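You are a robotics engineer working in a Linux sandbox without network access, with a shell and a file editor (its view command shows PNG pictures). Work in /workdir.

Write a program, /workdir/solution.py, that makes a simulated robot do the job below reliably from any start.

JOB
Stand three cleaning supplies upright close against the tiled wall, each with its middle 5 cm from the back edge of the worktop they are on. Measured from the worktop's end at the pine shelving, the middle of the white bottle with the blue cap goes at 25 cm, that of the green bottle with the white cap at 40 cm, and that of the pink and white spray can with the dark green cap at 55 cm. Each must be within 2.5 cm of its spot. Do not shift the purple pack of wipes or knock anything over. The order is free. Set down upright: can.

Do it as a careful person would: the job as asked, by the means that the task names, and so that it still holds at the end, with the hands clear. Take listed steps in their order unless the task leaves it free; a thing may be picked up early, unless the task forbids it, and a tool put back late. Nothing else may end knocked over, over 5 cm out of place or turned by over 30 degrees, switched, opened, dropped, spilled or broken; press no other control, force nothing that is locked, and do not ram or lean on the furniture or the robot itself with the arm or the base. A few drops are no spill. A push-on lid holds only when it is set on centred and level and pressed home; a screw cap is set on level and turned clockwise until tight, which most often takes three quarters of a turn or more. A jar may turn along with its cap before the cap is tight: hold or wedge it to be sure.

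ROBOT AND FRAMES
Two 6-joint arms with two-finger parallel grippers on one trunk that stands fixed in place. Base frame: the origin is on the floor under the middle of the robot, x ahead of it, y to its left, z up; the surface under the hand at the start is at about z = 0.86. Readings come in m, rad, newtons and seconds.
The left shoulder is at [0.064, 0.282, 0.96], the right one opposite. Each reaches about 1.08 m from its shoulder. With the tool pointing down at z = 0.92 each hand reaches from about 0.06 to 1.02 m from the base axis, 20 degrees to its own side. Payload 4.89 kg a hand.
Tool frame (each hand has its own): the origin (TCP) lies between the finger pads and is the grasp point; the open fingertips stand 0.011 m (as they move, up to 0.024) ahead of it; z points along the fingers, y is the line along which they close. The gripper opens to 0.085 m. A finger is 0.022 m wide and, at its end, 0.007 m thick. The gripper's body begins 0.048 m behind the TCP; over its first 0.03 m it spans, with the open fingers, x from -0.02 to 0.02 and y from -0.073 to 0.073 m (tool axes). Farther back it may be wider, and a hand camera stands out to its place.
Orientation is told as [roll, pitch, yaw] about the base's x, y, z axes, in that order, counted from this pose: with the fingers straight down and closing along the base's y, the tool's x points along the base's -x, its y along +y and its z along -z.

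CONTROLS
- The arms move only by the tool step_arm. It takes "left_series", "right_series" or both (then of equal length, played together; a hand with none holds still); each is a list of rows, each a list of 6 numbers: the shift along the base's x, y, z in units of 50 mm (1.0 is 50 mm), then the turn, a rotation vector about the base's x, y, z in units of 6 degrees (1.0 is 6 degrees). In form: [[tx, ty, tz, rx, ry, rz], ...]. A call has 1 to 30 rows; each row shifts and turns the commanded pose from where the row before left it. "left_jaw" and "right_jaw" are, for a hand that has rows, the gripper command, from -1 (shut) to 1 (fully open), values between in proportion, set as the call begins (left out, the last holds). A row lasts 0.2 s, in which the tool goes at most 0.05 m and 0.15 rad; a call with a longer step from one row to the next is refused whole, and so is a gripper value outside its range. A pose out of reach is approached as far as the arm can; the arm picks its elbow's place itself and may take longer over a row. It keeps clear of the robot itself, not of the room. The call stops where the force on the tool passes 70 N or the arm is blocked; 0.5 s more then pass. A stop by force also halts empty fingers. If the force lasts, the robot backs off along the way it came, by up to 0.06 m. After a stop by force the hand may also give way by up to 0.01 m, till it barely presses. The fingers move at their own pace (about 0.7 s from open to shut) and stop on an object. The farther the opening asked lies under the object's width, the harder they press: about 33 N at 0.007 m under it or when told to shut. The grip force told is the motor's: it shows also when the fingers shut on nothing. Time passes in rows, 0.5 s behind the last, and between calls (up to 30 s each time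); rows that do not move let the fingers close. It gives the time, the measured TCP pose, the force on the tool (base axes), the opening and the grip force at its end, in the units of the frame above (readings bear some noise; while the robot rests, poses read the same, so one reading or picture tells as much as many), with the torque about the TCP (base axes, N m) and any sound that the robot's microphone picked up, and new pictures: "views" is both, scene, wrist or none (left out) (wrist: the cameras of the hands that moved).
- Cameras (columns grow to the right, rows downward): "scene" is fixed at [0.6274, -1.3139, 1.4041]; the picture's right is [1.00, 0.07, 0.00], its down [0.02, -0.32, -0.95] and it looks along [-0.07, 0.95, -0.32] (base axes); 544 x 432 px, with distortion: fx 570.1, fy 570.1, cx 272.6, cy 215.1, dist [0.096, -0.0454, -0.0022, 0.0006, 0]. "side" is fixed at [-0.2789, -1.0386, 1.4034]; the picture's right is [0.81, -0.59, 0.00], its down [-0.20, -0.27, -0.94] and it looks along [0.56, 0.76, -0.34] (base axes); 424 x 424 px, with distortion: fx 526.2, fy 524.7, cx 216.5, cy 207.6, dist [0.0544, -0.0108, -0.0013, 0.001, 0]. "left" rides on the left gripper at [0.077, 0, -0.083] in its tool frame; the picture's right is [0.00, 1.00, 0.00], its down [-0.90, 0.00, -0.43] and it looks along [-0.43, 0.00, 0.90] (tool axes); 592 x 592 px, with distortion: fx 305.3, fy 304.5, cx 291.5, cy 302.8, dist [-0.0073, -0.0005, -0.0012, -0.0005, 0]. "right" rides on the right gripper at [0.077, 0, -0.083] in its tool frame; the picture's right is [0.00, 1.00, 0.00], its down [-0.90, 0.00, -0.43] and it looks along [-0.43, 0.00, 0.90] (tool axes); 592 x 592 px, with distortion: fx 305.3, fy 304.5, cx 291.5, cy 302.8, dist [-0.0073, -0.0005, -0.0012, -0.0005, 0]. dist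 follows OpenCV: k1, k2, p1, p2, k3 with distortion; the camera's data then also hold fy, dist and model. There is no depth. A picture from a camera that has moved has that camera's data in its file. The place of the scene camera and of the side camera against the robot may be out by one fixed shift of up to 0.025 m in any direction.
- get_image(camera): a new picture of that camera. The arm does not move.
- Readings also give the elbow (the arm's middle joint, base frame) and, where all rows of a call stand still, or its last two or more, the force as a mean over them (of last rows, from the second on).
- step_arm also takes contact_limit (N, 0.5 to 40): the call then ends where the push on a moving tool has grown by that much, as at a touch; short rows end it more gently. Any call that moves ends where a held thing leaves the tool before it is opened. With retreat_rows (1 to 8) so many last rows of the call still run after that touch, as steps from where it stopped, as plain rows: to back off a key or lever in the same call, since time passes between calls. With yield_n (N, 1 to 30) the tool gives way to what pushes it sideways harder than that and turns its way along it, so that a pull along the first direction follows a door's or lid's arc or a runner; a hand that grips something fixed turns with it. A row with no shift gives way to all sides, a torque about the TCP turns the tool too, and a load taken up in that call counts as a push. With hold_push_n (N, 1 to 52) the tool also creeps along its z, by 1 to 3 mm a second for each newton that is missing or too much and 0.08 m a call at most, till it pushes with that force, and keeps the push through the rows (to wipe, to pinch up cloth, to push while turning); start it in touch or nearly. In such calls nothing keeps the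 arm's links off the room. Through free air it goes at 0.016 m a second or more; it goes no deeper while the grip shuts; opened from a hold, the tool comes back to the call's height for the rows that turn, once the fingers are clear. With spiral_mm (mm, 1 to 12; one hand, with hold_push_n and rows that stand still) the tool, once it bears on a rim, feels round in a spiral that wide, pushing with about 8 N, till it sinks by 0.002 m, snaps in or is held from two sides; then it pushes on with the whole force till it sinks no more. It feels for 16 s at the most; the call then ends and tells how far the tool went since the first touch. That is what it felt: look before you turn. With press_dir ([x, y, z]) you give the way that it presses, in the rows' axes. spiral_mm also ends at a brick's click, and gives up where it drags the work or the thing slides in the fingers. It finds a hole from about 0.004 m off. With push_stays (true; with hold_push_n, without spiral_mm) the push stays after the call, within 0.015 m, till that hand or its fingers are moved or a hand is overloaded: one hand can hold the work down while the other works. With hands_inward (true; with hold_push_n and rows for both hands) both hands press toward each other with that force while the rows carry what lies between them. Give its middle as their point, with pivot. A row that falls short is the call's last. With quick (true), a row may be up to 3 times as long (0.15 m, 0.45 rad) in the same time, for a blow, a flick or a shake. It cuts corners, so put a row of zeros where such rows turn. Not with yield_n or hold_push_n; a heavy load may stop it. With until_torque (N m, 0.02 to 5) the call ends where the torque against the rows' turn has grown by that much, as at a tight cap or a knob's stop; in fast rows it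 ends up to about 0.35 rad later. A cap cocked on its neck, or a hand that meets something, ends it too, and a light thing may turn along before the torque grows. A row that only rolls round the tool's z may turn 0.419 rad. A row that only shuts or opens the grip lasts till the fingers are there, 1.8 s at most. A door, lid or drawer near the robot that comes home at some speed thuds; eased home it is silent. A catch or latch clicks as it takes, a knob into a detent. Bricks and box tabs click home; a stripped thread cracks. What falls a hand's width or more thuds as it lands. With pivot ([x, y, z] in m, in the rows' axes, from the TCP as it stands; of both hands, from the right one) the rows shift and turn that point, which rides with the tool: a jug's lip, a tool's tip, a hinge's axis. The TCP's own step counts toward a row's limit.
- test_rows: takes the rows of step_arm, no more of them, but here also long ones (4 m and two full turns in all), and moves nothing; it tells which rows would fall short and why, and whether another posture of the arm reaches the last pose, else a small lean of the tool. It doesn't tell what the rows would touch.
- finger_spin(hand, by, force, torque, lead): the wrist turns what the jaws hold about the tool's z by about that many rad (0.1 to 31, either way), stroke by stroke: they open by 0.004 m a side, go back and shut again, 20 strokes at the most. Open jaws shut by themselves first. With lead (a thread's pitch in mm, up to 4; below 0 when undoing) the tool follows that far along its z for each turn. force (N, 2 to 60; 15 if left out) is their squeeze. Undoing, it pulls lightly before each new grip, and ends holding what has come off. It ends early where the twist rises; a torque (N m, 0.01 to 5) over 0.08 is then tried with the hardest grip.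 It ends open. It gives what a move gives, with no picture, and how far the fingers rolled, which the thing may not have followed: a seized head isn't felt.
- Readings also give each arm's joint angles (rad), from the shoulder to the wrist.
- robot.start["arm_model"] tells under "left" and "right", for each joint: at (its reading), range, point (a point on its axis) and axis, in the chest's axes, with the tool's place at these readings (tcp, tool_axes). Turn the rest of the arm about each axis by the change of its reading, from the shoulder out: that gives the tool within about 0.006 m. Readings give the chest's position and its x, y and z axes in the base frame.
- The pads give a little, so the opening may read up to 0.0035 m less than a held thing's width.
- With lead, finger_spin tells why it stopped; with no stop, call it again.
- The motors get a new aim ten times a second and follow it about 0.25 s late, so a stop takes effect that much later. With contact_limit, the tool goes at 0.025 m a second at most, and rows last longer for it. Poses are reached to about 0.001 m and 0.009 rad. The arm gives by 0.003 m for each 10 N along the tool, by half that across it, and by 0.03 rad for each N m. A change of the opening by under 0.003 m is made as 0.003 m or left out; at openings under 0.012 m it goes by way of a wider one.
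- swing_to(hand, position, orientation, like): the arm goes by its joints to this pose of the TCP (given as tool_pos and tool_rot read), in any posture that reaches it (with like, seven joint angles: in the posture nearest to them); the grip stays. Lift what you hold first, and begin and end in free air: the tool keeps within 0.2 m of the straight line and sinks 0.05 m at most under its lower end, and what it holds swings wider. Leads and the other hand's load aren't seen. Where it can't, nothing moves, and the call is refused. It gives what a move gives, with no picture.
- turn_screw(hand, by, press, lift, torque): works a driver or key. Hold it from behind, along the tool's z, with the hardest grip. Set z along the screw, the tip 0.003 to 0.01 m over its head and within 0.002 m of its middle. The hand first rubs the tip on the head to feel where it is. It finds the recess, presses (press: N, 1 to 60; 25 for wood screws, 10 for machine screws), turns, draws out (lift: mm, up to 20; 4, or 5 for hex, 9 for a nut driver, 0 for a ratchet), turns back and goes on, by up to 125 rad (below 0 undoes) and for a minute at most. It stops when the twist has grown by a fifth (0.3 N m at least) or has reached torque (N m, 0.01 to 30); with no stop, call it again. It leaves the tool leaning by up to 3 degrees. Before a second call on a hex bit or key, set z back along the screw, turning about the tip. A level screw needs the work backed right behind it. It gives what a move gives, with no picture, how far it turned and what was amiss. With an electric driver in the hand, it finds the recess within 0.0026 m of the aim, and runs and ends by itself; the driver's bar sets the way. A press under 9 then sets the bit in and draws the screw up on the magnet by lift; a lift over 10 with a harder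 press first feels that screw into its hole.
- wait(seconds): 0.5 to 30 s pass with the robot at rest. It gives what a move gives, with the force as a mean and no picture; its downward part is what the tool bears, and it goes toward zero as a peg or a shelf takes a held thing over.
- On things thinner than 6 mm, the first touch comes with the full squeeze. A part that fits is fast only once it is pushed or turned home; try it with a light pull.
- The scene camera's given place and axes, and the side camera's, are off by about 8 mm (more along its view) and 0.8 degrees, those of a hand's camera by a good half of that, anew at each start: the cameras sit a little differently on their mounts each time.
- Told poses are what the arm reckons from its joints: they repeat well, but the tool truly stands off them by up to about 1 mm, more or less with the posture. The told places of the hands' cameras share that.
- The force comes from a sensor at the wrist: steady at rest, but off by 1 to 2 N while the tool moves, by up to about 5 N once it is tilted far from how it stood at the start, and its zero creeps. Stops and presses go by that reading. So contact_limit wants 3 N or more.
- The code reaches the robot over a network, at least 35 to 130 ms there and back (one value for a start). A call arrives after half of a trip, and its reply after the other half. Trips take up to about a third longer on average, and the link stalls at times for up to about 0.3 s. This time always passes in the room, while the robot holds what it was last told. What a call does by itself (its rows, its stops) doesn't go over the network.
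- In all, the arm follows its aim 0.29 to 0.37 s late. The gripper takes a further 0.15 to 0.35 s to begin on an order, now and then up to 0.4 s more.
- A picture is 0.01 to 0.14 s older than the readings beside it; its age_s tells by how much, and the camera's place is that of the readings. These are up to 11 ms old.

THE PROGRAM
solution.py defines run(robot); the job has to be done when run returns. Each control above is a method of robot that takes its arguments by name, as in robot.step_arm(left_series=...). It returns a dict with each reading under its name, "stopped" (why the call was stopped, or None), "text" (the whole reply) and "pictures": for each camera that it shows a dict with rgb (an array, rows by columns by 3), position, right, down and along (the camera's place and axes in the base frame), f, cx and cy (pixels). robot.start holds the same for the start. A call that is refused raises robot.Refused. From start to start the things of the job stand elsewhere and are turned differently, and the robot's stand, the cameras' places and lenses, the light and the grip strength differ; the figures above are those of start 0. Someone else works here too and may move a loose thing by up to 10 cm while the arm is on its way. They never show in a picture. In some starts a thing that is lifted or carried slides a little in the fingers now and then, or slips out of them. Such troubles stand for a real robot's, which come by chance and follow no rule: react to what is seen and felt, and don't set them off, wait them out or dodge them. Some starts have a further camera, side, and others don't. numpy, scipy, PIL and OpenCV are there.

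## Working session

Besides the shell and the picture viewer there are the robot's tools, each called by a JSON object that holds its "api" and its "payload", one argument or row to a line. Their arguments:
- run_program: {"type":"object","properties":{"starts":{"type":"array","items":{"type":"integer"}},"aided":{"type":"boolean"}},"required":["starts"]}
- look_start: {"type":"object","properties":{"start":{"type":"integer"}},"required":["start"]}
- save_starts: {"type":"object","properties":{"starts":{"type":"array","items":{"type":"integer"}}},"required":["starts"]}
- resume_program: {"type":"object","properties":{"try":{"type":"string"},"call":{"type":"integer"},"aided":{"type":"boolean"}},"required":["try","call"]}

Start 0 reads:
clock: 0.0
left_tool_pos: [0.5264, 0.2995, 1.1443]
left_tool_rot: [0.0, 0.0, 0.0]
left_ft_force: [0.0, 0.0, 0.0]
left_wrist_torque: [0.0, 0.0, 0.0]
left_gripper_width: 0.0852
left_gripper_force: 0.0
left_joint angles: [-0.03, -0.068, 0.0, 1.634, 1.564, 1.571, -0.03]
left_elbow: [0.031, 0.4119, 1.384]
right_tool_pos: [0.5948, -0.2939, 1.1153]
right_tool_rot: [0.0, 0.002, 0.0]
right_ft_force: [0.0, 0.0, 0.0]
right_wrist_torque: [0.0, 0.0, 0.0]
right_gripper_width: 0.0852
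right_gripper_force: 0.0
right_joint angles: [-0.014, 0.099, 0.0, 1.538, 1.635, 1.571, -0.016]
right_elbow: [0.102, -0.4139, 1.3831]
chest position: [-0.0001, -0.0001, 0.96]
chest axes: [[1.0, 0.0, 0.0], [0.0, 1.0, 0.0], [0.0, 0.0, 1.0]]
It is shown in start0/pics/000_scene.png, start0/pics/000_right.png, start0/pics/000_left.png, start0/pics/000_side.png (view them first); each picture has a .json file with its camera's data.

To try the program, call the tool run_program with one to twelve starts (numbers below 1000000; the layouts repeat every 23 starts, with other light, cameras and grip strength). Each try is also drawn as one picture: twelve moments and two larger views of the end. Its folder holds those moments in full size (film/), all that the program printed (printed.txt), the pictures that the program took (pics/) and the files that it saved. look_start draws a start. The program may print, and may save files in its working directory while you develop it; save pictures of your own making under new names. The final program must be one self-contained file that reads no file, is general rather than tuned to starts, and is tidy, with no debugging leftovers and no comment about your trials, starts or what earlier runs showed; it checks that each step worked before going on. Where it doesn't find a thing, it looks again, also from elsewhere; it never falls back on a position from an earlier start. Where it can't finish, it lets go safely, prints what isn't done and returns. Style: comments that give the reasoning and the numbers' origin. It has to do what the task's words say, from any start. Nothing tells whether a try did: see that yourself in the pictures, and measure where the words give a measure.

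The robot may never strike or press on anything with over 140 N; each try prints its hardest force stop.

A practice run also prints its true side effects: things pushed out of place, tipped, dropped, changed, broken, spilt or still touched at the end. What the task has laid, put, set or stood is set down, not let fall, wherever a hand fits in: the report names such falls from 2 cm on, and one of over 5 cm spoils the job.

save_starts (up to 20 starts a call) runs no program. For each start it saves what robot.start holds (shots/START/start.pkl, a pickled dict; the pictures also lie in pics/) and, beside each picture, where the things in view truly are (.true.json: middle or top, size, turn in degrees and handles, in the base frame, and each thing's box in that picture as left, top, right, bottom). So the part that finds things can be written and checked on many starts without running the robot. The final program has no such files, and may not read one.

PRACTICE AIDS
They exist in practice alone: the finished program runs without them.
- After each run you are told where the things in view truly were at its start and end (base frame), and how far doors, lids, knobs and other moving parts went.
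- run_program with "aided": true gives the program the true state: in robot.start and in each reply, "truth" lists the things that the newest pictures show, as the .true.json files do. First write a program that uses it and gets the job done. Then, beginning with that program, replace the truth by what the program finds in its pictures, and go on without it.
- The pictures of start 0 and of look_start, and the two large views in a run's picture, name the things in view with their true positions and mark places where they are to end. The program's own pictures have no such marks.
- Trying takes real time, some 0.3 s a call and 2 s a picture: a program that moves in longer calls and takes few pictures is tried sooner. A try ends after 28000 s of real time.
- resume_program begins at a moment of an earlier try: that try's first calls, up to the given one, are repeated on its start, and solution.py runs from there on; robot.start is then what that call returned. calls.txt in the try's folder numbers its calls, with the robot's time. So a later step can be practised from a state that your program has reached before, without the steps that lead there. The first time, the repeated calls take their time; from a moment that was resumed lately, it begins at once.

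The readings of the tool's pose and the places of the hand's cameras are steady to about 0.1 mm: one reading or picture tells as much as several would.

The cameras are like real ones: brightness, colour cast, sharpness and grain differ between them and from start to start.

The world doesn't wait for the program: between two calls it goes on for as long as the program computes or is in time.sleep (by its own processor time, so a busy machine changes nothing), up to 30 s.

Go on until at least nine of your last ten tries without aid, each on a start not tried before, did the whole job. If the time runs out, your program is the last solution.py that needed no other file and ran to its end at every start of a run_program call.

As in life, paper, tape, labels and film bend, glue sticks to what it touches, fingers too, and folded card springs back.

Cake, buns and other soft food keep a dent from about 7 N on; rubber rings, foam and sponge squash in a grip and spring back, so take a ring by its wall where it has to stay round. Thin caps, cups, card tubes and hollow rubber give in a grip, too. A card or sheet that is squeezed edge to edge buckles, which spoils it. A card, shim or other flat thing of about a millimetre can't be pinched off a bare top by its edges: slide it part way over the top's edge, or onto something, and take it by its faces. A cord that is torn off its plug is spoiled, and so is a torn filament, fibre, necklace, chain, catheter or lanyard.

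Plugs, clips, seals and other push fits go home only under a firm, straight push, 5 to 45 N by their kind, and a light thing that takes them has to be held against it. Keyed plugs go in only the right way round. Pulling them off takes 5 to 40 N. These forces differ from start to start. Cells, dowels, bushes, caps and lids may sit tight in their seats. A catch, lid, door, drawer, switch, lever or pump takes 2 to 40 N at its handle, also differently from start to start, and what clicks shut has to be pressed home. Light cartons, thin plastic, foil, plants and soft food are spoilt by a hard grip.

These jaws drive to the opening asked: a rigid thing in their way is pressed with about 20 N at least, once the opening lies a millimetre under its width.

```bash
cd /workdir; ls -laR . | head -60; for f in start0/pics/*.json; do echo $f; cat $f; echo; done; nproc; free -g; python3 -c "import numpy, scipy, cv2, PIL; print(numpy.__version__, scipy.__version__, cv2.__version__, PIL.__version__)"; python3 --version
```

```text
.:
total 16
drwxr-xr-x  4 agent agent 4096 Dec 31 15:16 .
drwxr-xr-x 22 root  root  4096 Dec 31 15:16 ..
drwxr-xr-x  2 agent agent 4096 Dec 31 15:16 pics
drwxr-xr-x  3 agent agent 4096 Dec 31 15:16 start0

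./pics:
total 8
drwxr-xr-x 2 agent agent 4096 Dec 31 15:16 .
drwxr-xr-x 4 agent agent 4096 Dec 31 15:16 ..

./start0:
total 12
drwxr-xr-x 3 agent agent 4096 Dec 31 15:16 .
drwxr-xr-x 4 agent agent 4096 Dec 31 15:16 ..
drwxr-xr-x 2 agent agent 4096 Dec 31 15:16 pics

./start0/pics:
total 1416
drwxr-xr-x 2 agent agent   4096 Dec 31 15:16 .
drwxr-xr-x 3 agent agent   4096 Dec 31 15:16 ..
-rw-r--r-- 1 agent agent    276 Jan  1  1970 000_left.json
-rw-r--r-- 1 agent agent 386737 Jan  1  1970 000_left.png
-rw-r--r-- 1 agent agent    277 Jan  1  1970 000_right.json
-rw-r--r-- 1 agent agent 442045 Jan  1  1970 000_right.png
-rw-r--r-- 1 agent agent    275 Jan  1  1970 000_scene.json
-rw-r--r-- 1 agent agent 343198 Jan  1  1970 000_scene.png
-rw-r--r-- 1 agent agent    277 Jan  1  1970 000_side.json
-rw-r--r-- 1 agent agent 249102 Jan  1  1970 000_side.png
start0/pics/000_left.json
{"position": [0.4493, 0.2992, 1.2278], "right": [0.0007, 1.0, 0.0005], "down": [0.9025, -0.0008, 0.4307], "along": [0.4307, 0.0002, -0.9025], "f": 305.3, "cx": 291.5, "cy": 302.8, "fy": 304.5, "dist": [-0.0073, -0.0005, -0.0012, -0.0005, 0], "model": "radial", "age_s": 0.133}
start0/pics/000_right.json
{"position": [0.5189, -0.2929, 1.1988], "right": [-0.0002, 1.0, 0.0011], "down": [0.9026, -0.0003, 0.4305], "along": [0.4305, 0.001, -0.9026], "f": 305.3, "cx": 291.5, "cy": 302.8, "fy": 304.5, "dist": [-0.0073, -0.0005, -0.0012, -0.0005, 0], "model": "radial", "age_s": 0.134}
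start0/pics/000_scene.json
{"position": [0.6274, -1.3139, 1.4041], "right": [0.9974, 0.0722, 0.0], "down": [0.0228, -0.3153, -0.9487], "along": [-0.0685, 0.9463, -0.3161], "f": 570.1, "cx": 272.6, "cy": 215.1, "fy": 570.1, "dist": [0.096, -0.0454, -0.0022, 0.0006, 0], "model": "radial", "age_s": 0.12}
start0/pics/000_side.json
{"position": [-0.2789, -1.0386, 1.4034], "right": [0.8065, -0.5913, 0.0], "down": [-0.1987, -0.271, -0.9418], "along": [0.5569, 0.7595, -0.3361], "f": 526.2, "cx": 216.5, "cy": 207.6, "fy": 524.7, "dist": [0.0544, -0.0108, -0.0013, 0.001, 0], "model": "radial", "age_s": 0.114}
2
               total        used        free      shared  buff/cache   available
Mem:               3           0           3           0           0           3
Swap:              0           0           0
2.3.5 1.16.1 4.12.0 12.3.0
Python 3.13.15
```

View /workdir/start0/pics/000_scene.png

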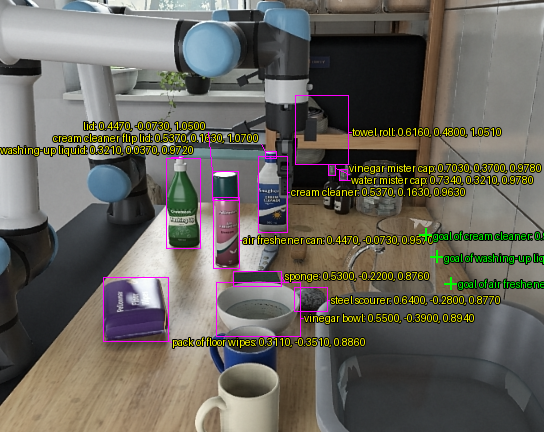

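View /workdir/start0/pics/000_right.png

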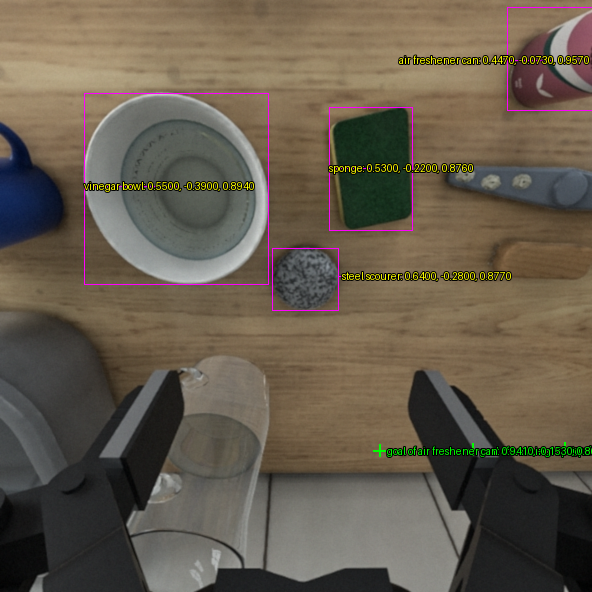

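View /workdir/start0/pics/000_left.png

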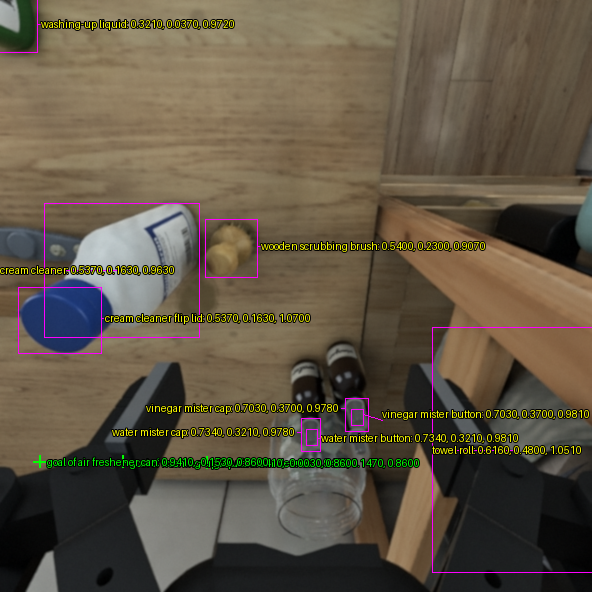

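View /workdir/start0/pics/000_side.png

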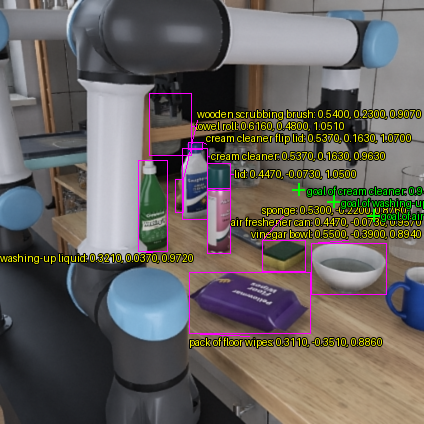

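{"api": "save_starts", "payload": {
  "starts": [0,1,2,3,4,5,6,7,8,9,10,11,12,13,14,15,16,17,18,19]
}}

```text
shots/0: start.pkl, pics/000_scene.true.json, pics/000_right.true.json, pics/000_left.true.json, pics/000_side.true.json
shots/1: start.pkl, pics/000_scene.true.json, pics/000_right.true.json, pics/000_left.true.json, pics/000_side.true.json
shots/2: start.pkl, pics/000_scene.true.json, pics/000_right.true.json, pics/000_left.true.json, pics/000_side.true.json
shots/3: start.pkl, pics/000_scene.true.json, pics/000_right.true.json, pics/000_left.true.json, pics/000_side.true.json
shots/4: start.pkl, pics/000_scene.true.json, pics/000_right.true.json, pics/000_left.true.json, pics/000_side.true.json
shots/5: start.pkl, pics/000_scene.true.json, pics/000_right.true.json, pics/000_left.true.json, pics/000_side.true.json
shots/6: start.pkl, pics/000_scene.true.json, pics/000_right.true.json, pics/000_left.true.json, pics/000_side.true.json
shots/7: start.pkl, pics/000_scene.true.json, pics/000_right.true.json, pics/000_left.true.json, pics/000_side.true.json
shots/8: start.pkl, pics/000_scene.true.json, pics/000_right.true.json, pics/000_left.true.json, pics/000_side.true.json
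shots/9: start.pkl, pics/000_scene.true.json, pics/000_right.true.json, pics/000_left.true.json, pics/000_side.true.json
shots/10: start.pkl, pics/000_scene.true.json, pics/000_right.true.json, pics/000_left.true.json, pics/000_side.true.json
shots/11: start.pkl, pics/000_scene.true.json, pics/000_right.true.json, pics/000_left.true.json, pics/000_side.true.json
shots/12: start.pkl, pics/000_scene.true.json, pics/000_right.true.json, pics/000_left.true.json, pics/000_side.true.json
shots/13: start.pkl, pics/000_scene.true.json, pics/000_right.true.json, pics/000_left.true.json, pics/000_side.true.json
shots/14: start.pkl, pics/000_scene.true.json, pics/000_right.true.json, pics/000_left.true.json, pics/000_side.true.json
shots/15: start.pkl, pics/000_scene.true.json, pics/000_right.true.json, pics/000_left.true.json, pics/000_side.true.json
shots/16: start.pkl, pics/000_scene.true.json, pics/000_right.true.json, pics/000_left.true.json, pics/000_side.true.json
shots/17: start.pkl, pics/000_scene.true.json, pics/000_right.true.json, pics/000_left.true.json, pics/000_side.true.json
shots/18: start.pkl, pics/000_scene.true.json, pics/000_right.true.json, pics/000_left.true.json, pics/000_side.true.json
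shots/19: start.pkl, pics/000_scene.true.json, pics/000_right.true.json, pics/000_left.true.json, pics/000_side.true.json
```

{"api": "save_starts", "payload": {
  "starts": [20,21,22,23,24,25,26,27,28,29,30,31,32,33,34,35,36,37,38,39]
}}

```text
shots/20: start.pkl, pics/000_scene.true.json, pics/000_right.true.json, pics/000_left.true.json, pics/000_side.true.json
shots/21: start.pkl, pics/000_scene.true.json, pics/000_right.true.json, pics/000_left.true.json, pics/000_side.true.json
shots/22: start.pkl, pics/000_scene.true.json, pics/000_right.true.json, pics/000_left.true.json, pics/000_side.true.json
shots/23: start.pkl, pics/000_scene.true.json, pics/000_right.true.json, pics/000_left.true.json, pics/000_side.true.json
shots/24: start.pkl, pics/000_scene.true.json, pics/000_right.true.json, pics/000_left.true.json, pics/000_side.true.json
shots/25: start.pkl, pics/000_scene.true.json, pics/000_right.true.json, pics/000_left.true.json, pics/000_side.true.json
shots/26: start.pkl, pics/000_scene.true.json, pics/000_right.true.json, pics/000_left.true.json, pics/000_side.true.json
shots/27: start.pkl, pics/000_scene.true.json, pics/000_right.true.json, pics/000_left.true.json, pics/000_side.true.json
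shots/28: start.pkl, pics/000_scene.true.json, pics/000_right.true.json, pics/000_left.true.json, pics/000_side.true.json
shots/29: start.pkl, pics/000_scene.true.json, pics/000_right.true.json, pics/000_left.true.json, pics/000_side.true.json
shots/30: start.pkl, pics/000_scene.true.json, pics/000_right.true.json, pics/000_left.true.json, pics/000_side.true.json
shots/31: start.pkl, pics/000_scene.true.json, pics/000_right.true.json, pics/000_left.true.json, pics/000_side.true.json
shots/32: start.pkl, pics/000_scene.true.json, pics/000_right.true.json, pics/000_left.true.json, pics/000_side.true.json
shots/33: start.pkl, pics/000_scene.true.json, pics/000_right.true.json, pics/000_left.true.json, pics/000_side.true.json
shots/34: start.pkl, pics/000_scene.true.json, pics/000_right.true.json, pics/000_left.true.json, pics/000_side.true.json
shots/35: start.pkl, pics/000_scene.true.json, pics/000_right.true.json, pics/000_left.true.json, pics/000_side.true.json
shots/36: start.pkl, pics/000_scene.true.json, pics/000_right.true.json, pics/000_left.true.json, pics/000_side.true.json
shots/37: start.pkl, pics/000_scene.true.json, pics/000_right.true.json, pics/000_left.true.json, pics/000_side.true.json
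shots/38: start.pkl, pics/000_scene.true.json, pics/000_right.true.json, pics/000_left.true.json, pics/000_side.true.json
shots/39: start.pkl, pics/000_scene.true.json, pics/000_right.true.json, pics/000_left.true.json, pics/000_side.true.json
```

```bash
cd /workdir; ls shots/0 shots/0/pics; cat shots/0/pics/000_scene.true.json; echo; python3 -c "
import pickle
d=pickle.load(open('shots/0/start.pkl','rb'))
for k,v in d.items():
    if k=='pictures':
        for c,p in v.items(): print(c,{a:(b if a!='rgb' else b.shape) for a,b in p.items()})
    else: print(k,':',v)
"
```

```text
shots/0:
pics
start.pkl

shots/0/pics:
000_left.json
000_left.png
000_left.true.json
000_right.json
000_right.png
000_right.true.json
000_scene.json
000_scene.png
000_scene.true.json
000_side.json
000_side.png
000_side.true.json
{"time_s": 0.0, "things": [{"name": "cream cleaner", "centre": [0.537, 0.163, 0.963], "size": [0.08, 0.046, 0.205], "yaw": 0.0, "tilt": 0, "foot_top_z": [0.86, 1.065], "box": [258, 156, 287, 232]}, {"name": "kitchen unit worktop", "top": [0.591, -0.253, 0.86], "size": [1.292, 0.776], "yaw": -90.0}, {"name": "washing-up liquid", "centre": [0.321, 0.037, 0.972], "size": [0.078, 0.05, 0.225], "yaw": 0.0, "tilt": 0, "foot_top_z": [0.86, 1.085], "box": [166, 158, 200, 248]}, {"name": "air freshener can", "centre": [0.447, -0.073, 0.957], "size": [0.057, 0.057, 0.195], "yaw": 23.0, "tilt": 0, "foot_top_z": [0.86, 1.055], "box": [213, 197, 239, 268]}, {"name": "pack of floor wipes", "centre": [0.311, -0.351, 0.886], "size": [0.215, 0.112, 0.053], "yaw": 109.0, "tilt": 0, "foot_top_z": [0.86, 0.913], "box": [103, 277, 168, 341]}, {"name": "cream cleaner flip lid", "centre": [0.537, 0.163, 1.07], "handles": [[0.537, 0.141, 1.067]], "moves": "turns", "axis": [-1.0, 0.0, 0.0], "pivot":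 [0.537, 0.183, 1.067], "now": -0.0, "shut_open": [0.0, 150.0], "box": [265, 151, 276, 158]}, {"name": "towel roll", "centre": [0.616, 0.48, 1.051], "corners": [[0.674, 0.514, 1.063], [0.56, 0.51, 1.072], [0.567, 0.443, 1.084], [0.675, 0.445, 1.084]], "top_z": 1.142, "box": [295, 95, 348, 164]}, {"name": "steel scourer", "centre": [0.64, -0.28, 0.877], "corners": [[0.64, -0.244, 0.877], [0.604, -0.28, 0.877], [0.64, -0.315, 0.877], [0.676, -0.281, 0.877]], "top_z": 0.894, "box": [294, 287, 327, 311]}, {"name": "vinegar bowl", "centre": [0.55, -0.39, 0.894], "size": [0.15, 0.148, 0.068], "yaw": 0.0, "tilt": 0, "foot_top_z": [0.86, 0.928], "box": [216, 282, 300, 336]}, {"name": "vinegar mister button", "centre": [0.703, 0.37, 0.981], "handles": [[0.703, 0.37, 0.987]], "moves": "slides", "axis": [0.0, 0.0, -1.0], "now": -0.0, "shut_open": [0.0, 0.004]}, {"name": "vinegar mister cap", "centre": [0.703, 0.37, 0.978], "size": [0.022, 0.022, 0.029], "yaw": -70.0, "tilt": 0, "foot_top_z": [0.964, 0.993], "box": [328, 164, 335, 175]}, {"name": "sponge", "centre": [0.53, -0.22, 0.876], "corners": [[0.568, -0.181, 0.863], [0.48, -0.2, 0.863], [0.492, -0.259, 0.863], [0.58, -0.24, 0.889]], "top_z": 0.892, "box": [233, 271, 281, 286]}, {"name": "wooden scrubbing brush", "centre": [0.54, 0.23, 0.907], "size": [0.049, 0.048, 0.094], "yaw": 0.0, "tilt": 0, "foot_top_z": [0.86, 0.954]}, {"name": "water mister button", "centre": [0.734, 0.321, 0.981], "handles": [[0.734, 0.321, 0.987]], "moves": "slides", "axis": [0.0, 0.0, -1.0], "now": -0.0, "shut_open": [0.0, 0.004]}, {"name": "water mister cap", "centre": [0.734, 0.321, 0.978], "size": [0.022, 0.022, 0.029], "yaw": -70.0, "tilt": 0, "foot_top_z": [0.964, 0.993], "box": [339, 169, 347, 180]}, {"name": "lid", "centre": [0.447, -0.073, 1.05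], "size": [0.057, 0.057, 0.052], "yaw": 23.0, "tilt": 0, "foot_top_z": [1.024, 1.076], "box": [212, 171, 238, 200]}]}
stopped : None
text : clock: 0.0
left_tool_pos: [0.5264, 0.2995, 1.1443]
left_tool_rot: [0.0, 0.0, 0.0]
left_ft_force: [0.0, 0.0, 0.0]
left_wrist_torque: [0.0, 0.0, 0.0]
left_gripper_width: 0.0852
left_gripper_force: 0.0
left_joint angles: [-0.03, -0.068, 0.0, 1.634, 1.564, 1.571, -0.03]
left_elbow: [0.031, 0.4119, 1.384]
right_tool_pos: [0.5948, -0.2939, 1.1153]
right_tool_rot: [0.0, 0.002, 0.0]
right_ft_force: [0.0, 0.0, 0.0]
right_wrist_torque: [0.0, 0.0, 0.0]
right_gripper_width: 0.0852
right_gripper_force: 0.0
right_joint angles: [-0.014, 0.099, 0.0, 1.538, 1.635, 1.571, -0.016]
right_elbow: [0.102, -0.4139, 1.3831]
chest position: [-0.0001, -0.0001, 0.96]
chest axes: [[1.0, 0.0, 0.0], [0.0, 1.0, 0.0], [0.0, 0.0, 1.0]]
clock : 0.0
left_tool_pos : [0.5264, 0.2995, 1.1443]
left_tool_rot : [0.0, 0.0, 0.0]
left_ft_force : [0.0, 0.0, 0.0]
left_wrist_torque : [0.0, 0.0, 0.0]
left_gripper_width : 0.0852
left_gripper_force : 0.0
left_joint angles : [-0.03, -0.068, 0.0, 1.634, 1.564, 1.571, -0.03]
left_elbow : [0.031, 0.4119, 1.384]
right_tool_pos : [0.5948, -0.2939, 1.1153]
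right_tool_rot : [0.0, 0.002, 0.0]
right_ft_force : [0.0, 0.0, 0.0]
right_wrist_torque : [0.0, 0.0, 0.0]
right_gripper_width : 0.0852
right_gripper_force : 0.0
right_joint angles : [-0.014, 0.099, 0.0, 1.538, 1.635, 1.571, -0.016]
right_elbow : [0.102, -0.4139, 1.3831]
chest position : [-0.0001, -0.0001, 0.96]
chest axes : [[1.0, 0.0, 0.0], [0.0, 1.0, 0.0], [0.0, 0.0, 1.0]]
scene {'position': array([ 0.6274, -1.3139,  1.4041]), 'right': array([0.9974, 0.0722, 0.    ]), 'down': array([ 0.0228, -0.3153, -0.9487]), 'along': array([-0.0685,  0.9463, -0.3161]), 'f': 570.1, 'cx': 272.6, 'cy': 215.1, 'fy': 570.1, 'dist': array([ 0.096 , -0.0454, -0.0022,  0.0006,  0.    ]), 'model': 'radial', 'age_s': 0.12, 'rgb': (432, 544, 3)}
right {'position': array([ 0.5189, -0.2929,  1.1988]), 'right': array([-2.0e-04,  1.0e+00,  1.1e-03]), 'down': array([ 9.026e-01, -3.000e-04,  4.305e-01]), 'along': array([ 0.4305,  0.001 , -0.9026]), 'f': 305.3, 'cx': 291.5, 'cy': 302.8, 'fy': 304.5, 'dist': array([-0.0073, -0.0005, -0.0012, -0.0005,  0.    ]), 'model': 'radial', 'age_s': 0.134, 'rgb': (592, 592, 3)}
left {'position': array([0.4493, 0.2992, 1.2278]), 'right': array([7.e-04, 1.e+00, 5.e-04]), 'down': array([ 9.025e-01, -8.000e-04,  4.307e-01]), 'along': array([ 4.307e-01,  2.000e-04, -9.025e-01]), 'f': 305.3, 'cx': 291.5, 'cy': 302.8, 'fy': 304.5, 'dist': array([-0.0073, -0.0005, -0.0012, -0.0005,  0.    ]), 'model': 'radial', 'age_s': 0.133, 'rgb': (592, 592, 3)}
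side {'position': array([-0.2789, -1.0386,  1.4034]), 'right': array([ 0.8065, -0.5913,  0.    ]), 'down': array([-0.1987, -0.271 , -0.9418]), 'along': array([ 0.5569,  0.7595, -0.3361]), 'f': 526.2, 'cx': 216.5, 'cy': 207.6, 'fy': 524.7, 'dist': array([ 0.0544, -0.0108, -0.0013,  0.001 ,  0.    ]), 'model': 'radial', 'age_s': 0.114, 'rgb': (424, 424, 3)}
arm_model : {'left': {'at': [-0.02915, -0.06877, 0.0, 1.63363, 1.56451, 1.57027, -0.0295], 'range': [[-2.96706, 2.96706], [-1.65806, 1.95477], [0.0, 0.0], [0.03491, 2.86234], [-1.15192, 4.76475], [-2.96706, 2.96706], [-3.05433, 3.05433]], 'point': [[0.06, 0.42, 0.0], [0.064, 0.2821, 0.0], [0.064, 0.2821, 0.0], [0.031, 0.4121, 0.424], [0.4229, 0.4236, 0.4263], [0.4266, 0.2966, 0.4263], [0.5265, 0.2995, 0.3263]], 'axis': [[0.0, 0.0, -1.0], [-0.0291, 0.9996, 0.0], [0.0, 0.0, 0.0], [-0.0291, 0.9996, 0.0], [0.0291, -0.9996, 0.0], [0.9996, 0.0291, -0.0003], [0.0003, 0.0006, 1.0]], 'slides': [False, False, False, False, False, False, False], 'tcp': [0.5264, 0.2994, 0.1842], 'tool_axes': [[-1.0, 0.0003, 0.0003], [0.0003, 1.0, -0.0006], [-0.0003, -0.0006, -1.0]]}, 'right': {'at': [-0.01466, 0.09879, 0.0, 1.53694, 1.63485, 1.57097, -0.01536], 'range': [[-2.96706, 2.96706], [-1.65806, 1.95477], [0.0, 0.0], [0.03491, 2.86234], [-1.15192, 4.76475], [-2.96706, 2.96706], [-3.05433, 3.05433]], 'point': [[0.06, -0.42, 0.0], [0.062, -0.282, 0.0], [0.062, -0.282, 0.0], [0.102, -0.4136, 0.4229], [0.4931, -0.4194, 0.3975], [0.495, -0.2924, 0.3975], [0.5949, -0.2939, 0.2974]], 'axis': [[0.0, 0.0, 1.0], [0.0147, 0.9999, 0.0], [0.0, 0.0, 0.0], [0.0147, 0.9999, 0.0], [-0.0147, -0.9999, 0.0], [-0.9999, 0.0147, 0.0009], [-0.0009, -0.0001, -1.0]], 'slides': [False, False, False, False, False, False, False], 'tcp': [0.5948, -0.2939, 0.1553], 'tool_axes':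 [[-1.0, -0.0006, 0.0009], [-0.0006, 1.0, -0.0001], [-0.0009, -0.0001, -1.0]]}}
```

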